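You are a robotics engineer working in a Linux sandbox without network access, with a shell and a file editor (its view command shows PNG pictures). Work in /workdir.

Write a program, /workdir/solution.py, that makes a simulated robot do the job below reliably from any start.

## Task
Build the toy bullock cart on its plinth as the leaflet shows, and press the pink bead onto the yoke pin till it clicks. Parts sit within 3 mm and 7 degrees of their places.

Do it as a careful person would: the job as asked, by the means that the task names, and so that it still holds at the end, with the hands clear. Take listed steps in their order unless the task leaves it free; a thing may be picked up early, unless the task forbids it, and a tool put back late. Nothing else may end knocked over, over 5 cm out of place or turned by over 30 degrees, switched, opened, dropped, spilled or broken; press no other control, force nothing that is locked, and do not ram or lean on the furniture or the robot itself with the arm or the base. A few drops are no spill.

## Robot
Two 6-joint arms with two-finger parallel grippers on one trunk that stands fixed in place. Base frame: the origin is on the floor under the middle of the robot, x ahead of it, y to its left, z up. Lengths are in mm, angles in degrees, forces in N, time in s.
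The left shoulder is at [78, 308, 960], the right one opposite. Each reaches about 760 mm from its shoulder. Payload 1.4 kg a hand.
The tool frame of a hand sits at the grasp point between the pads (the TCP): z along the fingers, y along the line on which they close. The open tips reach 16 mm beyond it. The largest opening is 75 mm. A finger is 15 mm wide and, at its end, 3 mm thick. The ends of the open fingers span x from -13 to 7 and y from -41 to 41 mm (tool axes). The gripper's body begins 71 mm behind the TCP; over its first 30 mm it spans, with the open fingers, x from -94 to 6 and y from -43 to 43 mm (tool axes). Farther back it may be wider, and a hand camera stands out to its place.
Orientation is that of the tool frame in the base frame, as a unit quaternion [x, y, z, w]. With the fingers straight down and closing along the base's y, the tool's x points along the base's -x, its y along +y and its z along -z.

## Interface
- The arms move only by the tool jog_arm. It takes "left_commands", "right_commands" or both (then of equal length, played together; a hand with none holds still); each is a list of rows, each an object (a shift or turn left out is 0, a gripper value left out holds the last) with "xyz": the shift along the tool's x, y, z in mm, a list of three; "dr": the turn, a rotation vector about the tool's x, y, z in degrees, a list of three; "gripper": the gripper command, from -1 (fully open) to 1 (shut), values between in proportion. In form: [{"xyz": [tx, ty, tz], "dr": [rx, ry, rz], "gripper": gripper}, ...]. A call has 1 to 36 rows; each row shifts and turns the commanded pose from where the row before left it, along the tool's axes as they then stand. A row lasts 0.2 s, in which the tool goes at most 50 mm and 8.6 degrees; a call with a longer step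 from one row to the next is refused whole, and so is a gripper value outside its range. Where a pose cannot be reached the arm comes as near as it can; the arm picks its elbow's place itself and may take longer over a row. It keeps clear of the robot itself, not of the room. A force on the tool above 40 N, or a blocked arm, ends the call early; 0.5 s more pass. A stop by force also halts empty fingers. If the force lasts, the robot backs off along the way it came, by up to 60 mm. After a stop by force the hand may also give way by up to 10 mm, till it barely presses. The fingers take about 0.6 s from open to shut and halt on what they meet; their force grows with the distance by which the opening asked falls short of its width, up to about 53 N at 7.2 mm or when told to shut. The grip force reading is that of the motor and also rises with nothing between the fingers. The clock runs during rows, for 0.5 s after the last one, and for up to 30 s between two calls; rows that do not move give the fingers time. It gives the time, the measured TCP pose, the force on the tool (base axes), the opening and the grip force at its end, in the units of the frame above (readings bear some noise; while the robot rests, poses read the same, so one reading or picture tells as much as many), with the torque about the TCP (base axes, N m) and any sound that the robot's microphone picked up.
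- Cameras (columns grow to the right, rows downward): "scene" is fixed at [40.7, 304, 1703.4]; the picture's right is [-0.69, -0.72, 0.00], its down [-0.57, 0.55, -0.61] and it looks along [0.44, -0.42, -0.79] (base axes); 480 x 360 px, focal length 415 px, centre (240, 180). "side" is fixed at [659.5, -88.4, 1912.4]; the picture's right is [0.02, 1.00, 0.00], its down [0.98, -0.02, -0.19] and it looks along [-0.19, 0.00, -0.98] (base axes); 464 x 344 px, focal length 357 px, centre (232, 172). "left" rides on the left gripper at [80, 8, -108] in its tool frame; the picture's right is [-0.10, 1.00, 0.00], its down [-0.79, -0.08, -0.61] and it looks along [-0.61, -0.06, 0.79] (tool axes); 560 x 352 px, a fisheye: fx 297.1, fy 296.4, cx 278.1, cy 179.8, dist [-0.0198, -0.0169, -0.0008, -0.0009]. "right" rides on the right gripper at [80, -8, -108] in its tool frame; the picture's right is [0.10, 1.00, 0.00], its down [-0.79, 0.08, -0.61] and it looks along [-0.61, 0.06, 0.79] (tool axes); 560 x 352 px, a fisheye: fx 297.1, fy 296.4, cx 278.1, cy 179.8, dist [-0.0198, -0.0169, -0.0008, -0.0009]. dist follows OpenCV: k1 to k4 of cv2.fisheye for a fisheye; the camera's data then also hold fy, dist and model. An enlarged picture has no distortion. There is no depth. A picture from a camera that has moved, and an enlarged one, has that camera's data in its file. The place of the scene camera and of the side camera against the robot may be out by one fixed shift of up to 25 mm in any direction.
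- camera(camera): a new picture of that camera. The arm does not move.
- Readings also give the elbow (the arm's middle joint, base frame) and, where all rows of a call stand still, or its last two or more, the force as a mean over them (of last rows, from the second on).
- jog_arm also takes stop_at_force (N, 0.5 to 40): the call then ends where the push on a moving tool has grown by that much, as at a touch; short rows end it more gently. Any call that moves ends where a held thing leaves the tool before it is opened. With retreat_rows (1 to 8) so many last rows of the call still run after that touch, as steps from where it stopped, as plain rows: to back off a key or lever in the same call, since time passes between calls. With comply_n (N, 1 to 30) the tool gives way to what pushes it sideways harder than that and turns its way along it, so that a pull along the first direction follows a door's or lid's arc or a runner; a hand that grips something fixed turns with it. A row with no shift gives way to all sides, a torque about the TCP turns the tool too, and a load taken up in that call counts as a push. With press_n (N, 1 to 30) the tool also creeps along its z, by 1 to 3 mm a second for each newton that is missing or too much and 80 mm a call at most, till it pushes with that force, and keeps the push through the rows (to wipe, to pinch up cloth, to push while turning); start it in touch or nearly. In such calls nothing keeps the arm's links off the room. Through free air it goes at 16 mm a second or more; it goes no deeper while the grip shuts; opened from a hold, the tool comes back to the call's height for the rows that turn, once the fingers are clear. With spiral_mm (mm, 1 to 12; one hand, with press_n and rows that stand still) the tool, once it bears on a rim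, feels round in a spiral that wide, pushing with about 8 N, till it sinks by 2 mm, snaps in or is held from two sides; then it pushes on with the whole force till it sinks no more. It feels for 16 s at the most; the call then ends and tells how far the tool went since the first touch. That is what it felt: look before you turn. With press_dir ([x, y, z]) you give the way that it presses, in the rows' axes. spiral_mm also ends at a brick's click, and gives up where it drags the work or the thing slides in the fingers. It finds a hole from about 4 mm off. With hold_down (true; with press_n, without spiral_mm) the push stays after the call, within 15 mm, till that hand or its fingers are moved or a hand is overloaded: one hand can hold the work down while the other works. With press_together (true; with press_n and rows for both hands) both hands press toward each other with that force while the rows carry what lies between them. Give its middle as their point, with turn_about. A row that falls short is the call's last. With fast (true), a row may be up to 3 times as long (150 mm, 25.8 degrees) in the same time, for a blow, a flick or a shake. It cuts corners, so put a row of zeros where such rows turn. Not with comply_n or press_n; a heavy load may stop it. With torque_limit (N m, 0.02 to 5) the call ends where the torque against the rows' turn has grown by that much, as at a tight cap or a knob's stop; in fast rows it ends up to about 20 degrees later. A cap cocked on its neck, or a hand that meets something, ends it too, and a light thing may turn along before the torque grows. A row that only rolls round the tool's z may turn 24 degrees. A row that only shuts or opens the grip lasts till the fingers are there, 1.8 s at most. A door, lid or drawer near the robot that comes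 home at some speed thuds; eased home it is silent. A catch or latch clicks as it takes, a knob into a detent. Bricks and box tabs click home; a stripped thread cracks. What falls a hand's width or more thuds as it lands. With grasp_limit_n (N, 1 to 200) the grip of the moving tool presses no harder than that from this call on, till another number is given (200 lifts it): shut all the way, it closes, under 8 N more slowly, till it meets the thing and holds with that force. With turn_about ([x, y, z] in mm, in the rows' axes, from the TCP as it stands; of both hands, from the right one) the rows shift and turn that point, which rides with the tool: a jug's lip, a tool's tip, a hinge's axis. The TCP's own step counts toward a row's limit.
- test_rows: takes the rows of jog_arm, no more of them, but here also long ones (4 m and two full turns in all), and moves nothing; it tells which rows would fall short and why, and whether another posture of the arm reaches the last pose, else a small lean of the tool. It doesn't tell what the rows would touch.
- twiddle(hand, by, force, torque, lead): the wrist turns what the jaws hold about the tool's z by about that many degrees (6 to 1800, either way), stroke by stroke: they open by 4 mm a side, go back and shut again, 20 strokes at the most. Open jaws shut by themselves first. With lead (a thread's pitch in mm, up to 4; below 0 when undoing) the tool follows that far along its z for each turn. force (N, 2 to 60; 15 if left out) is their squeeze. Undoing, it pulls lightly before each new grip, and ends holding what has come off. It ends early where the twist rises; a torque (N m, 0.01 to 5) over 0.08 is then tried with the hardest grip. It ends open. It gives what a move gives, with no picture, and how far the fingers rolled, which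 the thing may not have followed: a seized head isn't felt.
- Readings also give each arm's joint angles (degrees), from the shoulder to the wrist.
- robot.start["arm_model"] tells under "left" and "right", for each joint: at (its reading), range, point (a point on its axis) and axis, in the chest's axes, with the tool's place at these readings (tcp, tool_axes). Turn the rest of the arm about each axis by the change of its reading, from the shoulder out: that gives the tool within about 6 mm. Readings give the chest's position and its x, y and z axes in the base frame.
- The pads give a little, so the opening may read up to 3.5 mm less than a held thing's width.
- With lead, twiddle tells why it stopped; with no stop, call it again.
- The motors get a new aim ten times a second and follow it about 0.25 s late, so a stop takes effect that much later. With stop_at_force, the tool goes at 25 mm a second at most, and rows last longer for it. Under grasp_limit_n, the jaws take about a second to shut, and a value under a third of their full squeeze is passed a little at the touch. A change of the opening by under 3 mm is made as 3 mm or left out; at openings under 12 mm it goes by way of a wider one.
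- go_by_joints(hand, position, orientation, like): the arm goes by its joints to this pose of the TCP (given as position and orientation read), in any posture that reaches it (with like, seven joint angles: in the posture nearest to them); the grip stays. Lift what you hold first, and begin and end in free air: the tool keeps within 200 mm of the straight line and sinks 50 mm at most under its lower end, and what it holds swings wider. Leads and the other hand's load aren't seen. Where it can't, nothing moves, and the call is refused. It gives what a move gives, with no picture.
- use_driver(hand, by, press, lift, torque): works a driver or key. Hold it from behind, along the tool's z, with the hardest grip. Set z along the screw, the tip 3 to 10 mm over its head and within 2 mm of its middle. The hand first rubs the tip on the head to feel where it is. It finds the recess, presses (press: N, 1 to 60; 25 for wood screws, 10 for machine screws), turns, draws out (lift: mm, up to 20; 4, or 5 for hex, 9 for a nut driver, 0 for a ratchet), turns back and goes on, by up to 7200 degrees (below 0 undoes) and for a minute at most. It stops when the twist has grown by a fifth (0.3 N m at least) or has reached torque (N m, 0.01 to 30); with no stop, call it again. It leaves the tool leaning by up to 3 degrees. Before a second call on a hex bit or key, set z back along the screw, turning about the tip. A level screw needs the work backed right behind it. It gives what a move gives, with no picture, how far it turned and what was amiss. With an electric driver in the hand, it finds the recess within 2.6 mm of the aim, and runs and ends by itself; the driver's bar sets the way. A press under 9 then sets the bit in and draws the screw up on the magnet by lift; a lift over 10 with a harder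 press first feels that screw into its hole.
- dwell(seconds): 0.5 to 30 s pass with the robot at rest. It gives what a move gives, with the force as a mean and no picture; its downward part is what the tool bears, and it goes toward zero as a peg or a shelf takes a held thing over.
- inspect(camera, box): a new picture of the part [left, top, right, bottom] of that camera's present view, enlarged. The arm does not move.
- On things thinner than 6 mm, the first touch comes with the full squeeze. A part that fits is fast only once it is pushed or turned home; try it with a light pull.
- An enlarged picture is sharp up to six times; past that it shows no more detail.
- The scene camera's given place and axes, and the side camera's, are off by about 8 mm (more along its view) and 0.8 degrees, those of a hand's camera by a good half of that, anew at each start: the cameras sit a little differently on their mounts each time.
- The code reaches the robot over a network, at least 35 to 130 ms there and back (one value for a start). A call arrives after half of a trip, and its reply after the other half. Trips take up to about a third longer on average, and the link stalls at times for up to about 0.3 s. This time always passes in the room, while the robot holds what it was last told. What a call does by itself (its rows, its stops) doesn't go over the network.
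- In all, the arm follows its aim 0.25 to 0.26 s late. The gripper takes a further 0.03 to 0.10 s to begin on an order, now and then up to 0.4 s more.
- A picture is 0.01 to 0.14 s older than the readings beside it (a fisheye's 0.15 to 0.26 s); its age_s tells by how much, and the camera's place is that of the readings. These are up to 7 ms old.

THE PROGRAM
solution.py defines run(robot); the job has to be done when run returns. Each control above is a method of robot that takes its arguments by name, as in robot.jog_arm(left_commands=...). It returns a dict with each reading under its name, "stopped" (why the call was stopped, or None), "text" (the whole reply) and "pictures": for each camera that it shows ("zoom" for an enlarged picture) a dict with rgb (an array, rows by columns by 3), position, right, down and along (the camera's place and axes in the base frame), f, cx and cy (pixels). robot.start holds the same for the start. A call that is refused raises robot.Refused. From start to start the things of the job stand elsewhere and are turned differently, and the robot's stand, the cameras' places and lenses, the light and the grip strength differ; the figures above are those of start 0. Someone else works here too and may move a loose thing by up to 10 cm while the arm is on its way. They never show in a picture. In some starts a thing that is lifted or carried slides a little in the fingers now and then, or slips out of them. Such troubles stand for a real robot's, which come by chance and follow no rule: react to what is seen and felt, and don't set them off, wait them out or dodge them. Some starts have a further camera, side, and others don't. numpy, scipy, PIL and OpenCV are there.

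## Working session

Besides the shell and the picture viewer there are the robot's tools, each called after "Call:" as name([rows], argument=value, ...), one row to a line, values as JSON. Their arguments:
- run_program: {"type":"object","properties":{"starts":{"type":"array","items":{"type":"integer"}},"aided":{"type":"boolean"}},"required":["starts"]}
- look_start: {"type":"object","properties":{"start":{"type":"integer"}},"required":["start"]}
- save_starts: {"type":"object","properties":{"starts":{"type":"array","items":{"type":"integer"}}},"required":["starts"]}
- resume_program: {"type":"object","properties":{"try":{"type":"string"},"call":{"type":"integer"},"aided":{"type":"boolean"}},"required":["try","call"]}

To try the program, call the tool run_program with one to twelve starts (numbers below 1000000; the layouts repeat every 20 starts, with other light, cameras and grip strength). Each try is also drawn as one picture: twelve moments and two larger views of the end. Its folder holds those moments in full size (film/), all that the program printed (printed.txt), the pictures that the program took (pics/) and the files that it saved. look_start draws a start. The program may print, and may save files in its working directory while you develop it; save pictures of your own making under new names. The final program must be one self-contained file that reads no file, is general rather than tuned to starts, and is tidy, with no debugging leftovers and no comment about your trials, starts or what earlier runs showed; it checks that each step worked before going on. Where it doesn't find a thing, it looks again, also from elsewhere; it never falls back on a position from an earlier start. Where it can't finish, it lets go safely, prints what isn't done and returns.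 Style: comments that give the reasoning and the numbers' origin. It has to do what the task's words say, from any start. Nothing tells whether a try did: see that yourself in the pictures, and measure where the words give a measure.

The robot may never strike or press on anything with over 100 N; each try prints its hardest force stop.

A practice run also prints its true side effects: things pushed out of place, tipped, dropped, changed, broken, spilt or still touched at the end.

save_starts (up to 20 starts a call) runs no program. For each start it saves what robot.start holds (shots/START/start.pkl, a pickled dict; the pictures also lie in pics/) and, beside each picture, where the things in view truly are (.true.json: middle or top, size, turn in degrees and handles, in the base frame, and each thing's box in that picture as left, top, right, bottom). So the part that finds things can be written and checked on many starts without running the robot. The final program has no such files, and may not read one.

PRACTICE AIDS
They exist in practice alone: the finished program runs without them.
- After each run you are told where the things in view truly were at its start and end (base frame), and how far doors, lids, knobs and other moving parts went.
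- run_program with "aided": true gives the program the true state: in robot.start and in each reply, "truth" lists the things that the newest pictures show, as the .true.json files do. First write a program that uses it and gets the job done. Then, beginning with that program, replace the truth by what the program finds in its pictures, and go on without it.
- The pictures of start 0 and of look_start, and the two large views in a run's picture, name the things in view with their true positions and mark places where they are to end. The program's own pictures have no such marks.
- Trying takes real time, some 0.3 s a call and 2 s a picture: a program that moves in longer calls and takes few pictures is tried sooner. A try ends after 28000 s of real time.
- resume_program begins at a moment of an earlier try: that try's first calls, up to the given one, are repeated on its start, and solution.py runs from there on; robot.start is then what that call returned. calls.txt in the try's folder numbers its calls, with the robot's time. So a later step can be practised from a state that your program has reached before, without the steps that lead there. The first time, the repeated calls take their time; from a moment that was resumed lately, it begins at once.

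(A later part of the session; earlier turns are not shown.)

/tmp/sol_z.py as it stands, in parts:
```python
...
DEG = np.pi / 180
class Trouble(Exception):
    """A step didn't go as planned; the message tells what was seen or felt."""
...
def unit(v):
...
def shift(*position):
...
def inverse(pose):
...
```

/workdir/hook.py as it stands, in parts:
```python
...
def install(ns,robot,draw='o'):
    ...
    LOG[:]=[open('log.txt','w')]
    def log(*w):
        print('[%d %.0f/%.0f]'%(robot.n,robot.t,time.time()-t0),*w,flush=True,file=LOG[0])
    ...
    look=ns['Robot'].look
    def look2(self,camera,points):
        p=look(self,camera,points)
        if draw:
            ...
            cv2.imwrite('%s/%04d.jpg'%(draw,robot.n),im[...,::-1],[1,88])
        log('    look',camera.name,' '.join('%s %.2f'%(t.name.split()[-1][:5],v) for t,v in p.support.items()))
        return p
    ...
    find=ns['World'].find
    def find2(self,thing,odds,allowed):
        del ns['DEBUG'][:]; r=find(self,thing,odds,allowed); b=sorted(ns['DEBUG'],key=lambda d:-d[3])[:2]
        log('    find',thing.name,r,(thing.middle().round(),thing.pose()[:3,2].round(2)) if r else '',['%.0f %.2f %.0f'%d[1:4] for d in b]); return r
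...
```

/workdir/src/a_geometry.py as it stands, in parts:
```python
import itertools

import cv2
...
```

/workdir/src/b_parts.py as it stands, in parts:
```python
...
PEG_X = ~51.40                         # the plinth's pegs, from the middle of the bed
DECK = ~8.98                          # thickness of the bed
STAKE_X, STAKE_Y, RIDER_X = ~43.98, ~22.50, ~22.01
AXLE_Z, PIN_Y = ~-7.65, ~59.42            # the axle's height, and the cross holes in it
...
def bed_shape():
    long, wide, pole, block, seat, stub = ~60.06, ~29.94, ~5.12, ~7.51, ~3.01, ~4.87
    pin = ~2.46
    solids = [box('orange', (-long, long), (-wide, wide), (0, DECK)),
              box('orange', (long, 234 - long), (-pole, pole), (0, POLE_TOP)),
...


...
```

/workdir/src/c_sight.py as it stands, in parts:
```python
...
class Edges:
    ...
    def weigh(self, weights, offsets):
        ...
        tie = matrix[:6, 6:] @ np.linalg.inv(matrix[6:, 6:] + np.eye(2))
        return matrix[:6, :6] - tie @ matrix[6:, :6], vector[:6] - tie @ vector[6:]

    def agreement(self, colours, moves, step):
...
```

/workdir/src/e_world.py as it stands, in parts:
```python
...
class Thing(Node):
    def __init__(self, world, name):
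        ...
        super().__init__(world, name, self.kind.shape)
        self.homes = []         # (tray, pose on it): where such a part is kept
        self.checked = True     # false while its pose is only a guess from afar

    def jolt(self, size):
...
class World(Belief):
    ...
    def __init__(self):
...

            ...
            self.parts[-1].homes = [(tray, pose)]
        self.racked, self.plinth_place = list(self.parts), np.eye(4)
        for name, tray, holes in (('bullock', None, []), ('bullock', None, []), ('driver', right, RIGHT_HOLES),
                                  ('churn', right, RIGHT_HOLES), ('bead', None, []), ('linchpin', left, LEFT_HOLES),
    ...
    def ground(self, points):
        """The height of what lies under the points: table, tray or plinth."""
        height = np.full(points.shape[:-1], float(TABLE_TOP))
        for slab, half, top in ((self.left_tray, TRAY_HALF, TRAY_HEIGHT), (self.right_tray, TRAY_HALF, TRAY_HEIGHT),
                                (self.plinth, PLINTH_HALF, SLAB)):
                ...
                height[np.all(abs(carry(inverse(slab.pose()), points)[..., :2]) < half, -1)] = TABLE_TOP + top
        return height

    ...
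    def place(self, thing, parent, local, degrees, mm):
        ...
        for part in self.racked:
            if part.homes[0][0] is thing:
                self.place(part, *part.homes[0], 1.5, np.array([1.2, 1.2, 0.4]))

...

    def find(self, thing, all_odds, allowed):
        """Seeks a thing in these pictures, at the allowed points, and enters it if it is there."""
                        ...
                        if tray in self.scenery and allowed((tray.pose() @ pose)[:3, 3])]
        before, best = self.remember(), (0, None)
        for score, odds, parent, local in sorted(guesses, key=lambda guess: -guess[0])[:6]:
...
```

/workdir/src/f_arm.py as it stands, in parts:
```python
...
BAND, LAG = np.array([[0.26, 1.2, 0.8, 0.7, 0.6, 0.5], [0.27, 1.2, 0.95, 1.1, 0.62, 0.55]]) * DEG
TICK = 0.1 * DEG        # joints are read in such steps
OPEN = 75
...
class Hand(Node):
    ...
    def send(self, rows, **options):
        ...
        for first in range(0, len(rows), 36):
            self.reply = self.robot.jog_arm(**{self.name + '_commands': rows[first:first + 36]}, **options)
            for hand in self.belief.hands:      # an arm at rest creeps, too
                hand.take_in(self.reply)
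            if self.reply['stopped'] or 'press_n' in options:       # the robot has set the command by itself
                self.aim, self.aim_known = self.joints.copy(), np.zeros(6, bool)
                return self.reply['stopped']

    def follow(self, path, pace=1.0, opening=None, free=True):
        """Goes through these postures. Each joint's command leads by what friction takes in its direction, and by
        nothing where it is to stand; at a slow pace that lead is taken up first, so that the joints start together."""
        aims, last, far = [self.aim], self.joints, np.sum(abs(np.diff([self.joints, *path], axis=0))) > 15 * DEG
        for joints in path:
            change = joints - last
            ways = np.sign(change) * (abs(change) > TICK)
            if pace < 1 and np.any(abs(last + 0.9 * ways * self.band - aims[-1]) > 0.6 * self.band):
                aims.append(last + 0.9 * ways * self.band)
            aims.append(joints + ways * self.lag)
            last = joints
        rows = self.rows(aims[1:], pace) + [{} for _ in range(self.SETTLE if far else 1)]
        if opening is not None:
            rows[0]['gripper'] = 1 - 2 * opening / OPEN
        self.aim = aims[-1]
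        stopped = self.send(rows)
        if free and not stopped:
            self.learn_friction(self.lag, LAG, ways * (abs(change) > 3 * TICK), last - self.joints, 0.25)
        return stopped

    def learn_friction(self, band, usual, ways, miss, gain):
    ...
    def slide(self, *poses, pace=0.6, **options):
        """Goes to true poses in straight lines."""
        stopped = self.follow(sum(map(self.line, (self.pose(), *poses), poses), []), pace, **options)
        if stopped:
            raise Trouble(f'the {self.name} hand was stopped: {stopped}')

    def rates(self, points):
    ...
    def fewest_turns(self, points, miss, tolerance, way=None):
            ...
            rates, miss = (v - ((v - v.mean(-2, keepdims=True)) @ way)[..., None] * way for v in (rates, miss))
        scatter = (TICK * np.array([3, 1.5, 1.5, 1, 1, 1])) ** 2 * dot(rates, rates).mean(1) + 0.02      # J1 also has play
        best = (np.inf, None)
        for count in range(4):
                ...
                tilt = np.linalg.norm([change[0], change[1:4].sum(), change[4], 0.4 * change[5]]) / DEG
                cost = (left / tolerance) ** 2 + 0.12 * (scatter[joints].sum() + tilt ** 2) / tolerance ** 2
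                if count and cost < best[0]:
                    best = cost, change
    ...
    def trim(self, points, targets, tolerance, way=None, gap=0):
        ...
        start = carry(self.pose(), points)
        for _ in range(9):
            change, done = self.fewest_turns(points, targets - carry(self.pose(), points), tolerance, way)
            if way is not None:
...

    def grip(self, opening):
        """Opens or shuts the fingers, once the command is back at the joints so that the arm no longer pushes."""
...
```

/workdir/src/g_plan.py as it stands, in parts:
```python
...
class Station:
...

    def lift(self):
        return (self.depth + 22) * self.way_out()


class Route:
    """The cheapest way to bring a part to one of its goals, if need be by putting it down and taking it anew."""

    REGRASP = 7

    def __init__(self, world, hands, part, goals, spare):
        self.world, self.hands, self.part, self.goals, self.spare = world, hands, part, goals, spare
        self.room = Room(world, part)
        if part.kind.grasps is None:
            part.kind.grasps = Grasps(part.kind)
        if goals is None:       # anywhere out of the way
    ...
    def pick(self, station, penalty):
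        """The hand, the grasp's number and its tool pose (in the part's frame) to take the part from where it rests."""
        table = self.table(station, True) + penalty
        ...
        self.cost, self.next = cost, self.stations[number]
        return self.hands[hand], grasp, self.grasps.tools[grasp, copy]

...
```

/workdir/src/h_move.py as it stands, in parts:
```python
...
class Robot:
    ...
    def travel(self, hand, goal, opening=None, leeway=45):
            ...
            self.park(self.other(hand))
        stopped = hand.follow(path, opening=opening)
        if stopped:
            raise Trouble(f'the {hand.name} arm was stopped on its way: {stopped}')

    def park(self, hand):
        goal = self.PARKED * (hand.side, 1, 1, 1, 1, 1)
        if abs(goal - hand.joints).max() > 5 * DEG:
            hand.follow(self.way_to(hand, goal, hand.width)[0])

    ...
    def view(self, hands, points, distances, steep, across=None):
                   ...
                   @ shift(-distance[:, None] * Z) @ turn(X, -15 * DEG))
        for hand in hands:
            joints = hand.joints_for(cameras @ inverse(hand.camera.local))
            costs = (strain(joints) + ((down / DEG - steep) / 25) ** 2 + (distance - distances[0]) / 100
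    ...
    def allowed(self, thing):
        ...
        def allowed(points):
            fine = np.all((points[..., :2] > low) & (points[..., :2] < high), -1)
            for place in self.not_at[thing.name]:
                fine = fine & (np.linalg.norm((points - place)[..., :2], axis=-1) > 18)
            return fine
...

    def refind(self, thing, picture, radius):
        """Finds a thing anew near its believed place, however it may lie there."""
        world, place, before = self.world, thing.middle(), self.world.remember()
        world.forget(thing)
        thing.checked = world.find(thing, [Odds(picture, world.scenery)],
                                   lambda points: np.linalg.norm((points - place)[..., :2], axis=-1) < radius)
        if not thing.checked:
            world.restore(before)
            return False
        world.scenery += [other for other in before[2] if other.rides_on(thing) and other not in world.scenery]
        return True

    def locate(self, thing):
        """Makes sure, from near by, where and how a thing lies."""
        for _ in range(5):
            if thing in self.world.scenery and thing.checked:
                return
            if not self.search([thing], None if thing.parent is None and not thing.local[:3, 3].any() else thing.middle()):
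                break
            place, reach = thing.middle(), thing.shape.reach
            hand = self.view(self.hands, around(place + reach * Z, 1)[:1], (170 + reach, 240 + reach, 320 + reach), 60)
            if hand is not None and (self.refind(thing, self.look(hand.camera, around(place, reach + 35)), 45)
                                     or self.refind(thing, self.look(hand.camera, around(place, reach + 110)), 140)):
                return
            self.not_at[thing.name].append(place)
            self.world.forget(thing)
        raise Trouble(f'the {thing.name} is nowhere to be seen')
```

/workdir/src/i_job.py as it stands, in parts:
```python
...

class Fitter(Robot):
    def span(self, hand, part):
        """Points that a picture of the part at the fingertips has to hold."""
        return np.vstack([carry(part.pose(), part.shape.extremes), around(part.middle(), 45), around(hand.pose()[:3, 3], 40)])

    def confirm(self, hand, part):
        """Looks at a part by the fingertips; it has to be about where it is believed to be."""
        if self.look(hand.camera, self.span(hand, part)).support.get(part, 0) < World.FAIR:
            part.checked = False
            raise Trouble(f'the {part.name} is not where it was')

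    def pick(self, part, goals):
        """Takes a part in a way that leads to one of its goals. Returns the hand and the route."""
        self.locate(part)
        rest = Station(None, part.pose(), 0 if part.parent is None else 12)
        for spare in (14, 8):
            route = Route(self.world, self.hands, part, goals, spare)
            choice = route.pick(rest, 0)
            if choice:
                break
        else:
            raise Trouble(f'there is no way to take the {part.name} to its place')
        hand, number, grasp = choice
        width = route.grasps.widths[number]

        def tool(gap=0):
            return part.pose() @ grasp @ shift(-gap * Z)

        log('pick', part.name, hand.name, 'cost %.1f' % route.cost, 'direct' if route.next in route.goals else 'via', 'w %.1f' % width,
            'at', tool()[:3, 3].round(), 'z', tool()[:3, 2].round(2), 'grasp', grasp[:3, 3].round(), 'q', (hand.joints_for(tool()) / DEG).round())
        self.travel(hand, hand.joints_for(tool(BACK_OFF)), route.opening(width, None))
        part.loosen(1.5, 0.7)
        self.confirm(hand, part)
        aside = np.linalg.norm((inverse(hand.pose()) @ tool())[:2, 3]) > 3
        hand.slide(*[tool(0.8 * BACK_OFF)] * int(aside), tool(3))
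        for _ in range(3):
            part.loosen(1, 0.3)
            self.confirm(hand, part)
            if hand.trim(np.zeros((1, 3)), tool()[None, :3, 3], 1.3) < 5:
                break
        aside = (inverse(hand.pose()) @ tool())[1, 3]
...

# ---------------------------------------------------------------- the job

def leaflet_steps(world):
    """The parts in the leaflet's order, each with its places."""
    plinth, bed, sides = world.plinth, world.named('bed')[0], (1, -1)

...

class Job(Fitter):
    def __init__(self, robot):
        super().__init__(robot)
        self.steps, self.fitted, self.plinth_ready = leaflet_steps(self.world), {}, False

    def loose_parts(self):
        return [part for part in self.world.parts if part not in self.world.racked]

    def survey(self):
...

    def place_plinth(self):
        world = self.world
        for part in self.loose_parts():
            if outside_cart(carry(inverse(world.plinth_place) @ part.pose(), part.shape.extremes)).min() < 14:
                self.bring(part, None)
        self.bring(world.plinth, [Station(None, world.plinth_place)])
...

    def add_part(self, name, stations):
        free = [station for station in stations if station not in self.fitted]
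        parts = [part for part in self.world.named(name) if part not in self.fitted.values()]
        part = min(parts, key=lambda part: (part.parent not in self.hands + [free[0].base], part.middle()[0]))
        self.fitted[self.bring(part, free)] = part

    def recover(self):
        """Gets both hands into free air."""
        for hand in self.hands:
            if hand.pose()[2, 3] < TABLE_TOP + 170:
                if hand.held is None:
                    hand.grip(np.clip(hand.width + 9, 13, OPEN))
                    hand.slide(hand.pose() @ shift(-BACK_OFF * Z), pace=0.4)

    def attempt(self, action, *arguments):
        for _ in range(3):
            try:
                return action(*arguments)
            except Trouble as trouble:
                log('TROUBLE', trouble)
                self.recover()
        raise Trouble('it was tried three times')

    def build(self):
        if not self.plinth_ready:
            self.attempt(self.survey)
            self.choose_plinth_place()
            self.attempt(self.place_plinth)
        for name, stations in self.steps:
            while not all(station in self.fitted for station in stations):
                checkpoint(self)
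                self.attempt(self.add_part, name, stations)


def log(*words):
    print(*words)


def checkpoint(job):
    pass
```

```bash
cd /workdir && python - <<'E'
def edit(p,*pairs):
    s=open(p).read()
    for a,b in pairs:
        assert s.count(a)==1,(p,a,s.count(a)); s=s.replace(a,b)
    open(p,'w').write(s)
open('ed.py','w').write('''def edit(p,*pairs):
    p=p if '/' in p or p.endswith('.py') else [f for f in __import__('glob').glob('/workdir/src/%s*.py'%p)][0]
    s=open(p).read()
    for pair in pairs:
        if len(pair)==3:
            a,z,b=pair; assert s.count(a)==1,(p,a,s.count(a)); i=s.index(a); j=s.index(z,i+1) if z else len(s); s=s[:i]+b+s[j:]
        else:
            a,b=pair; assert s.count(a)==1,(p,a,s.count(a)); s=s.replace(a,b)
    open(p,'w').write(s)
''')
from ed import edit
edit('c',("""        return matrix[:6, :6] - tie @ matrix[6:, :6], vector[:6] - tie @ vector[6:]
""","""        matrix, vector = matrix[:6, :6] - tie @ matrix[6:, :6], vector[:6] - tie @ vector[6:]
        # Nor does any outline tell a pose better than to 0.1 mm, and 0.25 mm at its ends.
        seen = self.points.mean(0)
        faults = adjoint(shift(seen - self.middle)) * np.repeat([0.25 / np.linalg.norm(self.points - seen, axis=1).max(), 0.1], 3)
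        damp = np.linalg.inv(np.eye(6) + matrix @ faults @ faults.T)
        return damp @ matrix, damp @ vector
"""))
edit('e',("""        self.homes = []         # (tray, pose on it): where such a part is kept
""","""        self.homes = []         # (tray, pose on it): where such a part is kept
        self.seats = []         # (base, pose on it): where it belongs
"""),
("""        for slab, half, top in ((self.left_tray""","        return height","""        for slab, half, top in ((self.left_tray, TRAY_HALF, 0), (self.right_tray, TRAY_HALF, 0), (self.plinth, PLINTH_HALF, SLAB),
                                (self.bed, DECK_HALF, DECK)):
            if slab in self.scenery and (slab is not self.bed or slab.parent is not None):
                height[np.all(abs(carry(inverse(slab.pose()), points)[..., :2]) < half, -1)] = slab.pose()[2, 3] + top
"""),
("table, tray or plinth","table, tray, plinth or bed"),
("        self.racked, self.plinth_place = list(self.parts), np.eye(4)\n","        self.bed, self.racked, self.plinth_place = self.parts[0], list(self.parts), np.eye(4)\n"),
("""    def find(self, thing, all_odds, allowed):""","        before, best","""    def find(self, thing, all_odds, allowed, believed=()):
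        \"\"\"Seeks a thing in these pictures, at the allowed points, and enters it if it is there.\"\"\"
        shape, guesses = thing.shape, []
        for odds in all_odds:
            for seed in odds.seeds(shape, allowed, 2 if shape.reach > 140 else 5):
                guesses += [(score, odds, None, pose) for score, pose in odds.best_poses(
                    shape, thing.kind.turns, seed, lambda poses: self.settle(shape, poses), 3)]
            for base, local in [*thing.homes, *thing.seats, *believed]:
                pose = local if base is None else base.pose() @ local
                if (base is None or base in self.scenery) and allowed(carry(pose, shape.middle)):
                    guesses.append((1.2 * odds.score(shape, pose[None], 1)[0], odds, base, local))
"""),
("""            if part.homes[0][0] is thing:
""","""            if part.homes[0][0] is thing and part.parent is None and part not in self.scenery:
"""))
edit('b',("DECK = ~8.98                          # thickness of the bed\n","DECK, DECK_HALF = ~8.98, np.array([60, 30])       # thickness of the bed, and half its length and width\n"),
("    long, wide, pole, block, seat, stub = ~60.06, ~29.94, ~5.12, ~7.51, ~3.01, ~4.87\n    pin = ~2.46\n","    (long, wide), pole, block, seat, stub, pin = DECK_HALF, ~5.12, ~7.51, ~3.01, ~4.87, ~2.46\n"))
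edit('f',("""            self.reply = self.robot.jog_arm(""","    def follow(","""            try:
                self.reply = self.robot.jog_arm(**{self.name + '_commands': rows[first:first + 36]}, **options)
            except self.robot.Refused as refusal:
                raise Trouble(f'a move was refused: {refusal}')
            for hand in self.belief.hands:      # an arm at rest creeps, too
                hand.take_in(self.reply)
            stopped = self.reply['stopped']
            if stopped or 'press_n' in options:       # the robot has set the command by itself
                self.aim, self.aim_known = self.joints.copy(), np.zeros(6, bool)
            if stopped and 'left the tool' in stopped and rows != [{}] * 3:
                self.send([{}] * 3)     # gives the fingers the time to show it
            for hand in self.belief.hands:
                hand.check_hold()
            if stopped:
                return stopped

    def check_hold(self):
        \"\"\"Fingers that lose a part shut all the way.\"\"\"
        if self.held is not None and self.width < 1.5:
            part, self.held = self.held, None
            part.hand_over(None)
            part.local, part.checked = self.belief.settle(part.shape, part.local), False
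            raise Trouble(f'the {part.name} slipped out of the {self.name} hand')

"""),
("""        scatter = (TICK * np.array([3, 1.5, 1.5, 1, 1, 1])) ** 2 * dot(rates, rates).mean(1) + 0.02      # J1 also has play
""",""),
("""                cost = (left / tolerance) ** 2 + 0.12 * (scatter[joints].sum() + tilt ** 2) / tolerance ** 2
""","""                scatter = ((SCATTER ** 2 + (0.15 * change) ** 2) * dot(rates, rates).mean(1) + 0.02) @ (abs(change) > TICK / 2)
                cost = left ** 2 + 0.15 * (scatter + tilt ** 2)
"""),
("TICK = 0.1 * DEG ","SCATTER = np.array([0.3, 0.25, 0.2, 0.18, 0.12, 0.1]) * DEG         # of a small turn; the first joint also has play\nTICK = 0.1 * DEG "),
("        for _ in range(9):\n","        for _ in range(6):\n"),
("""    def grip(self""","""    def stab(self, points, targets, way, depth):
        \"\"\"Takes the points on by the leading joint alone till they are 3 mm past the targets, then straight on.\"\"\"
        joint, rate = self.leader(points, way)
        entered = self.joints + np.eye(6)[joint] * (np.mean((targets - carry(self.pose(), points)) @ way) - 3) / rate
        pose = self.true_pose(link_poses(self.side, entered)[-1])
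        end = shift(np.mean(targets - carry(pose, points), 0) - depth * way) @ pose
        self.go([entered] + self.line(pose, end), 0.12, free=False)

    def grip(self"""),
("""        stopped = self.follow(sum(map(self.line, (self.pose(), *poses), poses), []), pace, **options)
        if stopped:
            raise Trouble(f'the {self.name} hand was stopped: {stopped}')
""","""        self.go(sum(map(self.line, (self.pose(), *poses), poses), []), pace, **options)
"""),
("def follow(self, path","def go(self, path"),
("""        if free and not stopped:
            self.learn_friction(self.lag, LAG, ways * (abs(change) > 3 * TICK), last - self.joints, 0.25)
        return stopped
""","""        if stopped:
            raise Trouble(f'the {self.name} arm was {stopped}')
        if free:
            self.learn_friction(self.lag, LAG, ways * (abs(change) > 3 * TICK), last - self.joints, 0.25)
"""))
edit('g',("""    def lift(self):
        return (self.depth + 22) * self.way_out()
""","""    def lift(self):
        return (self.depth + 22) * self.way_out()

    def misfit(self, part):
        \"\"\"The part's pose relative to the station, as the symmetric copy that fits best.\"\"\"
        poses = inverse(self.pose()) @ part.pose() @ inverse(part.kind.copies)
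        return poses[np.argmax(np.trace(poses, axis1=1, axis2=2))]

    def holds(self, part):
        \"\"\"Whether the part sits here, with some margin to the 3 mm and 7 degrees that are allowed.\"\"\"
        misfit = self.misfit(part)
        turned = angle_between(misfit[:3, 2], Z) if part.kind.round else np.linalg.norm(rotvec(misfit))
        return np.linalg.norm(carry(misfit, self.tips) - self.tips, axis=1).max() < 2.5 and turned < 5.5 * DEG
"""))
edit('h',("""        stopped = hand.follow(path, opening=opening)
        if stopped:
            raise Trouble(f'the {hand.name} arm was stopped on its way: {stopped}')
""","""        hand.go(path, opening=opening)
"""),("hand.follow(self.way_to","hand.go(self.way_to"),
("        for hand in hands:\n            joints = hand.joints_for(cameras","        for hand in [hand for hand in hands if hand.held is None]:\n            joints = hand.joints_for(cameras"),
("""            for place in self.not_at[thing.name]:
""","""            if thing.shape.reach < 140:
                fine = fine & self.world.on_table(points, 12)
            for place in self.not_at[thing.name]:
"""),
("    def refind(self",None,'''    def refind(self, thing, picture, radius):
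        """Finds a thing anew near its believed place, however it may lie there."""
        world, place, before = self.world, thing.middle(), self.world.remember()
        world.forget(thing)
        found = world.find(thing, [Odds(picture, world.scenery)], lambda points: np.linalg.norm(
            (points - place)[..., :2], axis=-1) < radius, [(None, thing.pose())])
        if found:
            world.scenery += [other for other in before[2] if other.rides_on(thing) and other not in world.scenery]
        else:
            world.restore(before)
        thing.checked = found
        return found

    def spot(self, camera, thing, points):
        """Whether a thing shows about where it is believed to be; in doubt it is sought anew around there."""
        picture = self.look(camera, points, thing)
        return picture.support.get(thing, 0) >= World.GOOD or self.refind(thing, picture, 20 + thing.shape.reach / 2)

    def locate(self, thing):
        """Makes sure, from near by, where and how a thing lies."""
        for _ in range(5):
            if thing in self.world.scenery and thing.checked:
                return
            if not self.search([thing], thing.middle() if thing.local[:3, 3].any() else None):
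                break
            place, reach = thing.middle(), thing.shape.reach
            hand = self.view(self.hands, around(place + reach * Z, 1)[:1], (170 + reach, 240 + reach, 320 + reach), 65)
            if hand is not None and (self.refind(thing, self.look(hand.camera, around(place, reach + 40)), 45)
                                     or self.refind(thing, self.look(hand.camera, around(place, reach + 120)), 150)):
                return
            self.not_at[thing.name].append(place)
            self.world.forget(thing)
        self.not_at[thing.name] = []
        raise Trouble(f'the {thing.name} is nowhere to be seen')
'''))
edit('i',("class Fitter(Robot):","# ---------------------------------------------------------------- the job",'''class Fitter(Robot):
    @staticmethod
    def span(hand, part):
        """Points that a picture of the part at the fingertips has to hold."""
        points = carry(part.pose(), part.shape.extremes)
        points = points[np.linalg.norm(points - hand.pose()[:3, 3], axis=1) < 110]
        return np.vstack([points, around(hand.pose() @ (0, 0, 10, 1) @ np.eye(4, 3), 45)])

    def reach_for(self, part, goals):
        """Chooses a grasp that leads to one of the goals, and brings the open hand before it."""
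        for _ in range(4):
            self.locate(part)
            rest = Station(None, part.pose(), 0 if part.parent is None else 12)
            for spare in (14, 8):
                route = Route(self.world, self.hands, part, goals, spare)
                choice = route.pick(rest, 0)
                if choice:
                    break
            else:
                raise Trouble(f'there is no way to take the {part.name} to its place')
            hand, width, grasp = choice
            tool = part.pose() @ grasp
            log('pick', part.name, hand.name, 'cost %.1f' % route.cost, 'direct' if route.next in route.goals else 'via', 'w %.1f' % width,
                'at', tool[:3, 3].round(), 'z', tool[:3, 2].round(2), 'grasp', grasp[:3, 3].round(), 'q', (hand.joints_for(tool) / DEG).round())
            self.travel(hand, hand.joints_for(tool @ shift(-BACK_OFF * Z)), route.opening(width, None))
            part.jolt(0.5)
            if self.spot(hand.camera, part, np.vstack([self.span(hand, part), around(tool[:3, 3], 50)])):
                copies = part.kind.copies @ grasp
                changes = inverse(tool) @ part.pose() @ copies
                best = np.argmax(np.trace(changes, axis1=1, axis2=2))
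                if np.linalg.norm(changes[best, :3, 3]) < 12 and np.linalg.norm(rotvec(changes[best])) < 12 * DEG:
                    return hand, route, width, copies[best]
        raise Trouble(f'the {part.name} does not stay where it is seen')

    def pick(self, part, goals):
        """Takes a part in a way that leads to one of its goals. Returns the hand and the route."""
        hand, route, width, grasp = self.reach_for(part, goals)

        def tool(gap=0):
            return part.pose() @ grasp @ shift(-gap * Z)

        def miss():
            return (inverse(hand.pose()) @ tool())[:3, 3]

        hand.slide(*[tool(0.8 * BACK_OFF)] * int(np.linalg.norm(miss()[:2]) > 3), tool(2))
        for _ in range(3):
            part.jolt(0.3)
            if self.look(hand.camera, self.span(hand, part), part).support.get(part, 0) < World.FAIR:
                part.checked = False
                raise Trouble(f'the {part.name} is not between the fingers')
            if hand.trim(np.zeros((1, 3)), tool()[None, :3, 3], 1.8) < 6:
                break
        aside = miss()[1]
        log('  grasp error', miss().round(1), (rotvec(inverse(hand.pose()) @ tool()) / DEG).round(1))
        hand.grip(0)
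        log('  width', hand.width)
        if not -4.5 < hand.width - width < 2.5:         # the pads give by up to 3.5 mm
            part.checked = False
            raise Trouble(f'the fingers closed to {hand.width:.0f} mm on the {part.name}, not to {width:.0f} mm')
        part.hand_over(hand)
        part.local, hand.held = shift(-aside * Y) @ part.local, part
        part.loosen(3, np.array([0.8, 1, 0.8]))
        hand.slide(shift(35 * Z) @ hand.pose(), pace=0.3)
        return hand, route

    def put_down(self, hand, station, copy):
        part = hand.held

        def tool(gap):
            return shift(gap * Z) @ station.pose() @ copy @ inverse(part.local)

        log('put', part.name, 'at', station.pose()[:3, 3].round(), 'up', station.pose()[:3, 2].round(2), 'z', tool(0)[:3, 2].round(2))
        self.travel(hand, hand.joints_for(tool(25)))
        self.look(hand.camera, around(part.middle(), min(part.shape.reach + 80, 150)), part)
        hand.slide(tool(-2), pace=0.3, free=False)
        self.release(hand, None)
        part.put(None, self.world.settle(part.shape, station.pose() @ copy), 0.1, 0.1)
        part.jolt(1.5)
        self.spot(hand.camera, part, around(part.middle(), min(part.shape.reach + 40, 150)))

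    def release(self, hand, base):
        """Opens the fingers as far as there is room for, and draws them back."""
        part, hand.held = hand.held, None
        part.hand_over(base)
        openings = np.clip(hand.width + np.array([20, 14, 9]), 13, OPEN)
        gaps = Room(self.world, part).arm_gaps(hand, np.tile(hand.joints, (3, 1)), openings)
        hand.grip(openings[np.argmax(np.minimum(gaps, 2.5))])
        hand.slide(hand.pose() @ shift(-BACK_OFF * Z), pace=0.4)

    def shaken(self, hand):
        """After a touch, the hand may have bent, the part slid in it, the plinth shifted and the bed rocked."""
        hand.wander(30)
        if hand.held is not None:
            hand.held.loosen(1.5, 0.5)
        self.world.plinth.jolt(0.6)
        for part in self.world.parts:
            if part.rides_on(self.world.plinth):
                part.loosen(0.7, 0.15)

    def fit_in(self, hand, station, copy):
        """Fits the held part while its own camera and that of the other hand watch from two sides."""
        part, base, depth, tips = hand.held, station.base, station.depth, carry(inverse(copy), station.tips)

        def tool(gap):
            return shift(gap * station.way_out()) @ station.pose() @ copy @ inverse(part.local)

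        def miss():
            """Where the tips are, from their seats and along the station's axes."""
            return carry(inverse(station.pose()) @ part.pose(), tips) - station.tips

        def tilt():
            return np.linalg.norm(rotvec(station.misfit(part))[:2 if part.kind.round else 3])

        def watch(*cameras, radius=50):
            seen = {}
            for camera in cameras:
                before = miss()
                points = np.vstack([around(station.mouths().mean(0), radius), station.mouths(), self.span(hand, part)])
                for thing, support in self.look(camera, points, part, base).support.items():
                    seen[thing] = max(support, seen.get(thing, 0))
                log('   miss', miss().round(2).tolist(), 'was', before.round(1).tolist(), (rotvec(station.misfit(part)) / DEG).round(1),
                    'sd', np.sqrt(np.diag(part.doubt(base, station.mouths()[0]))).round(2))
            for thing in part, base:
                if seen.get(thing, 1) < World.FAIR:
                    raise Trouble(f'the {thing.name} is not where it should be')

        log('fit', part.name, 'at', station.pose()[:3, 3].round(), 'z', tool(0)[:3, 2].round(2), 'q', (hand.joints_for(tool(0)) / DEG).round())
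        self.travel(hand, hand.joints_for(tool(depth + 25)))
        part.loosen(1, 0.3)
        watch(hand.camera, radius=80)
        hand.slide(tool(depth + 9), pace=0.3)
        points = np.vstack([station.mouths() + gap * station.way_out() for gap in (2, 8)])
        helper = self.view([self.other(hand)], points, (170, 220, 280, 350), 35, unit(points[0] - hand.camera.pose()[:3, 3]))
        cameras = [hand.camera] + ([] if helper is None else [helper.camera])
        try:
            for _ in range(8):
                watch(*cameras)
                if tilt() > 3 * DEG:
                    hand.slide(tool(depth + 9), pace=0.3)
                elif hand.trim(carry(part.local, tips), station.mouths(), 0.75, station.way_out(), 5) < 7:
                    hand.stab(carry(part.local, tips), station.mouths(), station.way_out(), depth + 2)
                    log('   stabbed', miss().round(2).tolist(), hand.force)
                    self.shaken(hand)
                    if miss()[:, 2].max() < depth - 3.5:
                        watch(cameras[-1])
                    if miss()[:, 2].max() < depth - 3:
                        break
                    hand.slide(tool(depth + 6), pace=0.3)
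                    self.shaken(hand)
            else:
                raise Trouble(f'the {part.name} does not go in')
            for _ in range(3):
                if part.name == 'bead':
                    hand.press(-station.way_out(), 30, 3)
                    log('   pressed', miss().round(2).tolist(), hand.reply['stopped'], hand.reply['text'][-300:].replace('\\n', ' | '))
                elif miss()[:, 2].max() > 1.5:
                    hand.slide(tool(-4), pace=0.15, free=False)
                    log('   pushed', miss().round(2).tolist(), hand.force)
                else:
                    break
                self.shaken(hand)
                watch(cameras[-1])
                if miss()[:, 2].max() < 1.5:
                    break
        except Trouble:
            if hand.held is not None:
                hand.slide(shift((depth + 15 - min(miss()[:, 2].min(), depth)) * station.way_out()) @ hand.pose(), pace=0.3)
            raise
        self.release(hand, base)
        self.shaken(hand)
        part.put(base, station.local @ copy, 2, 1.2)
        part.checked = False
        watch(cameras[-1])
        if not station.holds(part):
            watch(hand.camera)
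        if not station.holds(part):
            raise Trouble(f'the {part.name} does not sit right')
        part.checked = True

    def bring(self, part, goals):
        """Takes a part to one of the goals, if need be by way of other places. Returns that goal."""
        for _ in range(5):
            hand = part.parent
            hand, route = (hand, Route(self.world, self.hands, part, goals, 14)) if hand in self.hands else self.pick(part, goals)
            choice = route.put(hand)
            if choice is None:
                raise Trouble(f'there is no place for the {part.name} as it is held')
            (self.fit_in if choice[0].depth else self.put_down)(hand, *choice)
            if choice[0] in route.goals:
                return choice[0]
        raise Trouble(f'the {part.name} got no nearer to its place')


'''),
("world.plinth, world.named('bed')[0], (1, -1)","world.plinth, world.bed, (1, -1)"),
("        self.steps, self.fitted, self.plinth_ready = leaflet_steps(self.world), {}, False\n","""        self.steps, self.fitted, self.plinth_ready = leaflet_steps(self.world), {}, False
        for name, stations in self.steps:
            for part in self.world.named(name):
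                part.seats = [(station.base, station.local) for station in stations]
"""),
("    def place_plinth(self):\n        world = self.world\n","    def place_plinth(self):\n        world = self.world\n        self.survey()\n        self.choose_plinth_place()\n"),
("    def add_part(self","def log(",'''    def add_part(self, name, stations):
        free = [station for station in stations if station not in self.fitted]
        parts = [part for part in self.world.named(name) if part not in self.fitted.values()]
        # What is in hand or half fitted comes first; of racked parts the nearest, which frees the way to the others.
        part = min(parts, key=lambda part: (part.parent not in self.hands + [free[0].base], part.middle()[0]))
        if part.parent not in self.hands:
            self.locate(part)
        there = [station for station in free if part.parent not in self.hands and station.holds(part)]
        station = there[0] if there else self.bring(part, free)
        part.hand_over(station.base)
        self.fitted[station] = part

    def audit(self):
        """Looks the cart over from near by; a part that isn't seen in its place counts as loose again."""
        world, unseen = self.world, dict(self.fitted)
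        self.locate(world.plinth)
        for _ in range(4):
            if not unseen:
                break
            points = np.array([station.pose() @ part.shape.points[part.shape.points[:, 2].argmax()].tolist().__add__([1]) for station, part in unseen.items()])[:, :3]
            hand = self.view(self.hands, points, (250, 320), 45)
            if hand is None:
                break
            for part in unseen.values():
                part.jolt(0.3)
            support = self.look(hand.camera, np.vstack([around(point, 45) for point in points]), world.plinth, *unseen.values()).support
            world.plinth.checked = support.get(world.plinth, 1) > World.FAIR
            self.locate(world.plinth)
            unseen = {station: part for station, part in unseen.items() if support.get(part, 0) < 0.5 or not station.holds(part)}
        for station, part in unseen.items():
            log('TROUBLE', 'audit', part.name)
            part.checked = False
            del self.fitted[station]
        return not unseen

    def recover(self, let_go):
        """Gets both hands into free air; a held part is put down if so wanted."""
        for hand in self.hands:
            if hand.held is None and hand.width < OPEN - 3 and Room(self.world).arm_gaps(hand, hand.joints[None], [hand.width])[0] < 8:
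                hand.grip(np.clip(hand.width + 9, 13, OPEN))
                hand.slide(hand.pose() @ shift(-BACK_OFF * Z), pace=0.4)
            elif hand.held is not None:
                hand.slide(shift(20 * Z) @ hand.pose(), pace=0.4)
                hand.held.jolt(1)
                if let_go:
                    self.bring(hand.held, None)

    def next_step(self):
        if not self.plinth_ready:
            return 'plinth', self.place_plinth
        for name, stations in self.steps:
            if not all(station in self.fitted for station in stations):
                return name, lambda: self.add_part(name, stations)
        return 'check', self.audit

    def build(self):
        """Does the first step that isn't done, till the finished cart has passed its check."""
        failures, shaken = collections.Counter(), False
        while True:
            name, step = self.next_step()
            try:
                if shaken:
                    shaken = False
                    self.recover(failures[name] % 2 == 0)
                    if failures[name] > 1 and self.fitted and not self.audit():
                        continue
                checkpoint(self)
                if step() is True:
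                    return
                failures[name] = (failures[name] + 1) * (name == 'check')
            except Trouble as trouble:
                log('TROUBLE', trouble)
                failures[name], shaken = failures[name] + 1, True
                if failures[name] >= self.PATIENCE:
                    raise


'''),("class Job(Fitter):\n","class Job(Fitter):\n    PATIENCE = 4        # tries at one step\n\n"))
edit('g',("return self.hands[hand], grasp, self.grasps.tools[grasp, copy]","return self.hands[hand], self.grasps.widths[grasp], self.grasps.tools[grasp, copy]"),("The hand, the grasp's number and its tool pose","The hand, the grasp's width and its tool pose"))
edit('a',("import itertools\n","import collections\nimport itertools\n"))
edit('hook.py',("def look2(self,camera,points):\n        p=look(self,camera,points)","def look2(self,camera,points,*focus):\n        p=look(self,camera,points,*focus)"),
("log('    look',camera.name,","log('    look',camera.name,'j%d'%p.jolt,"),("for t,v in p.support.items()))","for t,v in p.support.items() if t in focus or v<.45 and t.name!='finger'))"),
("def find2(self,thing,odds,allowed):","def find2(self,thing,odds,allowed,*a):"),("r=find(self,thing,odds,allowed);","r=find(self,thing,odds,allowed,*a);"))
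E
time python retrack.py 022_start3 52 160 | cut -c1-150 | sed -n '5,14p;22,40p'; time python t_survey.py scene $(seq 0 19) | cut -c1-150
```

```text
66 r 0.2s j0 [ 1.1 -1.   2.5] [-9.2 -1.8  1.3] (array([ 61.9, -35.1,  25.6]), array([0.5, 0.4, 0.1])) bull 0.63 plin 0.76
67 l 0.4s j0 [-1.4 -0.3 -2.1] [-8.4  2.5 -0.1] (array([ 61.6, -35.2,  23.4]), array([ 0.6, -0.2,  0.2])) tray 0.69 bull 0.67 plin 0.73
75 r 0.2s j0 [ 0.7 -1.   3. ] [-6.8 -2.6  1.8] (array([ 60.2, -37.3,  25. ]), array([ 0.3,  2.3, -0. ])) bull 0.64 plin 0.70
76 l 0.4s j0 [-1.4 -0.3 -2.1] [-7.9  2.6 -0.2] (array([ 59. , -37.2,  21.7]), array([ 0.1,  1.7, -0.1])) tray 0.59 bull 0.64 plin 0.71
85 r 0.2s j0 [ 0.8 -0.9  2.9] [-5.8 -3.5  1.6] (array([ 60.9, -37.6,  21.5]), array([-0.1,  3.1,  0.7])) bull 0.64 plin 0.70
86 l 0.4s j0 [-1.4 -0.3 -2. ] [-7.3  2.5  0.3] (array([ 59.6, -37.7,  18.4]), array([-0.3,  2.7,  0.6])) tray 0.64 bull 0.67 plin 0.72
89 r 0.2s j0 [ 1.3 -1.   2.9] [-5.  -3.9  0.8] (array([ 60. , -39.3,  20.4]), array([-0.9,  3.2,  0.4])) bull 0.63 plin 0.76
90 l 0.3s j0 [-1.4 -0.3 -2. ] [-6.9  2.3  0.7] (array([ 59.5, -39.3,  18.3]), array([-1. ,  2.8,  0.4])) tray 0.65 bull 0.68 plin 0.73
98 r 0.2s j0 [ 0.9 -0.8  2.8] [-5.7 -3.9  1.9] (array([ 64.2, -37.4,  13.1]), array([0.2, 1. , 0.3])) bull 0.63 plin 0.68
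99 l 0.8s j1 [-1.2 -0.2 -2. ] [-7.4  2.1  0.2] (array([ 62.6, -38.3,  10.2]), array([-0.3,  0.9, -0. ])) tray 0.71 bull 0.64 plin 0.67
125 r 0.2s j0 [ 0.9 -0.5  2.5] [-5.4 -2.9  0.4] (array([ 63.7, -38.4,  43.8]), array([-1.1, -0.7,  0.3])) bull 0.69 plin 0.67
127 r 0.4s j0 [ 1.7 -0.9  2.7] [-5.1 -5.   1.6] (array([69.3, 42.8, 36.4]), array([-0.1, -0.8, -1.3])) tray 0.54 bull 0.72 plin 0.74
130 r 0.4s j1 [ 1.8 -1.2  2.8] [-5.2 -5.   1.5] (array([63.1, 38.7, 25.6]), array([0.2, 0. , 0. ])) tray 0.87 bull 0.66 plin 0.69
131 l 0.5s j0 [ 0.1  0.1 -2.6] [-6.4  4.6  0.3] (array([62.6, 38.2, 24.5]), array([ 0.2, -0.3,  0.1])) tray 0.73 bull 0.67 plin 0.70
137 r 0.3s j0 [ 1.8 -1.4  3.2] [-5.3 -3.5  0.9] (array([60.3, 37.6, 20. ]), array([-0.1,  0.4,  0.2])) tray 0.88 bull 0.66 plin 0.68
138 l 0.4s j0 [ 0.1  0.1 -2.5] [-6.   4.9  0.4] (array([60. , 37.1, 19.2]), array([-0. ,  0.1,  0.3])) tray 0.76 bull 0.69 plin 0.67
142 r 0.2s j0 [ 1.6 -1.2  3. ] [-4.9 -4.3 -0.1] (array([60.5, 39.2, 19.4]), array([ 0.4,  0.1, -0.1])) tray 0.87 bull 0.66 plin 0.72
143 l 0.3s j0 [ 0.1  0.1 -2.5] [-6.2  4.9  0.9] (array([60.4, 39.1, 19.3]), array([ 0.5, -0.1, -0.1])) tray 0.77 bull 0.68 plin 0.68
147 r 0.2s j0 [ 1.6 -1.2  3. ] [-5.1 -4.2 -0.6] (array([60.7, 38.3, 19.6]), array([ 0.2,  0. , -0.1])) tray 0.86 bull 0.66 plin 0.73
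148 l 0.3s j0 [ 0.1  0.2 -2.5] [-6.4  5.1  0.6] (array([60.6, 38.2, 19.3]), array([ 0.2, -0.1, -0.1])) tray 0.77 bull 0.68 plin 0.68
151 r 0.3s j0 [ 1.9 -0.8  3. ] [-5.4 -4.5  0.5] (array([63. , 38.5, 11.3]), array([ 0.4,  0.6, -0.3])) tray 0.88 bull 0.67 plin 0.68
152 l 0.4s j0 [ 0.2  0.2 -2.5] [-6.6  4.9  0.2] (array([62.6, 38.2, 10.2]), array([ 0.4,  0.2, -0.3])) tray 0.70 bull 0.69 plin 0.68
155 r 0.2s j0 [ 1.8 -0.7  2.9] [-5.4 -4.2 -0.2] (array([62.9, 38. , 10.7]), array([-0.2,  0. , -0.3])) tray 0.89 bull 0.70 plin 0.77
156 l 0.4s j0 [ 0.1  0.1 -2.5] [-6.6  4.7  0.3] (array([62.7, 37.9, 10.2]), array([-0.3,  0. , -0.4])) tray 0.77 bull 0.73 plin 0.69
0 3.8 8.5  missing:  | linchpin off 342 tilt 60/2 yaw -81 | linchpin off 13 tilt 60/2 yaw -41 table 340.0 ((-611.0), (381.0))
1 3.8 7.9  missing:  | linchpin off 30 tilt 88/5 yaw 118 | linchpin off 151 tilt 88/2 yaw 147 table 318.0 ((-576.0), (606.0))
2 3.4 7.5  missing:  | linchpin off 16 tilt 176/2 yaw 57 | linchpin off 88 tilt 176/2 yaw 1 | churn off 28 tilt 56/97 yaw -87 table 306.0 ((-524.0), (
3 3.7 7.7  missing: churn | linchpin off 16 tilt 167/2 yaw 33 table 330.0 ((-633.0), (553.0))
4 3.6 7.7  missing:  | plinth off 30 tilt 0/0 yaw -1 | linchpin off 30 tilt 89/90 yaw 94 | bed off 31 tilt 1/0 yaw -0 table 349.0 ((-595.0), (586.0))
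5 3.6 7.7  missing:  table 393.0 ((-559.0), (619.0))
6 3.2 7.3  missing:  | linchpin off 30 tilt 85/2 yaw 154 table 337.0 ((-601.0), (582.0))
7 3.6 7.4  missing: bullock | linchpin off 10 tilt 173/0 yaw -91 | linchpin off 153 tilt 173/2 yaw 148 table 294.0 ((-543.0), (643.0))
8 3.6 7.7  missing:  | linchpin off 17 tilt 103/2 yaw -96 table 301.0 ((-527.0), (646.0))
9 3.4 7.3  missing:  | linchpin off 12 tilt 172/2 yaw -15 | linchpin off 15 tilt 176/2 yaw 57 table 240.0 ((-468.0), (710.0))
10 3.6 7.7  missing: driver | linchpin off 7 tilt 90/2 yaw -132 table 293.0 ((-469.0), (711.0))
11 3.6 7.2  missing:  table 275.0 ((-644.0), (544.0))
12 3.4 6.8  missing:  | linchpin off 13 tilt 94/2 yaw -166 | linchpin off 14 tilt 95/2 yaw 65 | churn off 20 tilt 67/116 yaw -67 table 245.0 ((-517.0)
13 3.3 7.1  missing:  | linchpin off 17 tilt 65/2 yaw -91 | linchpin off 17 tilt 67/2 yaw -55 table 339.0 ((-534.0), (645.0))
14 3.6 7.0  missing: bullock | linchpin off 139 tilt 93/2 yaw -145 table 338.0 ((-520.0), (659.0))
15 3.1 6.8  missing:  | linchpin off 332 tilt 89/2 yaw -147 | linchpin off 22 tilt 65/90 yaw 96 table 314.0 ((-460.0), (722.0))
16 3.1 5.4  missing:  | linchpin off 36 tilt 67/0 yaw 65 | linchpin off 33 tilt 96/2 yaw 56 | bed off 32 tilt 2/0 yaw -1 | churn off 31 tilt 97/98 yaw
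17 3.3 6.3  missing:  | linchpin off 12 tilt 167/0 yaw 97 | linchpin off 12 tilt 177/2 yaw -168 table 244.0 ((-512.0), (670.0))
18 3.4 7.2  missing:  | linchpin off 14 tilt 64/2 yaw -85 table 334.0 ((-466.0), (719.0))
19 3.5 7.6  missing:  | linchpin off 3 tilt 93/2 yaw 162 table 347.0 ((-577.0), (604.0))
real	0m13.961s
user	0m27.292s
sys	0m0.176s

real	3m41.970s
user	6m44.811s
sys	0m1.947s
```

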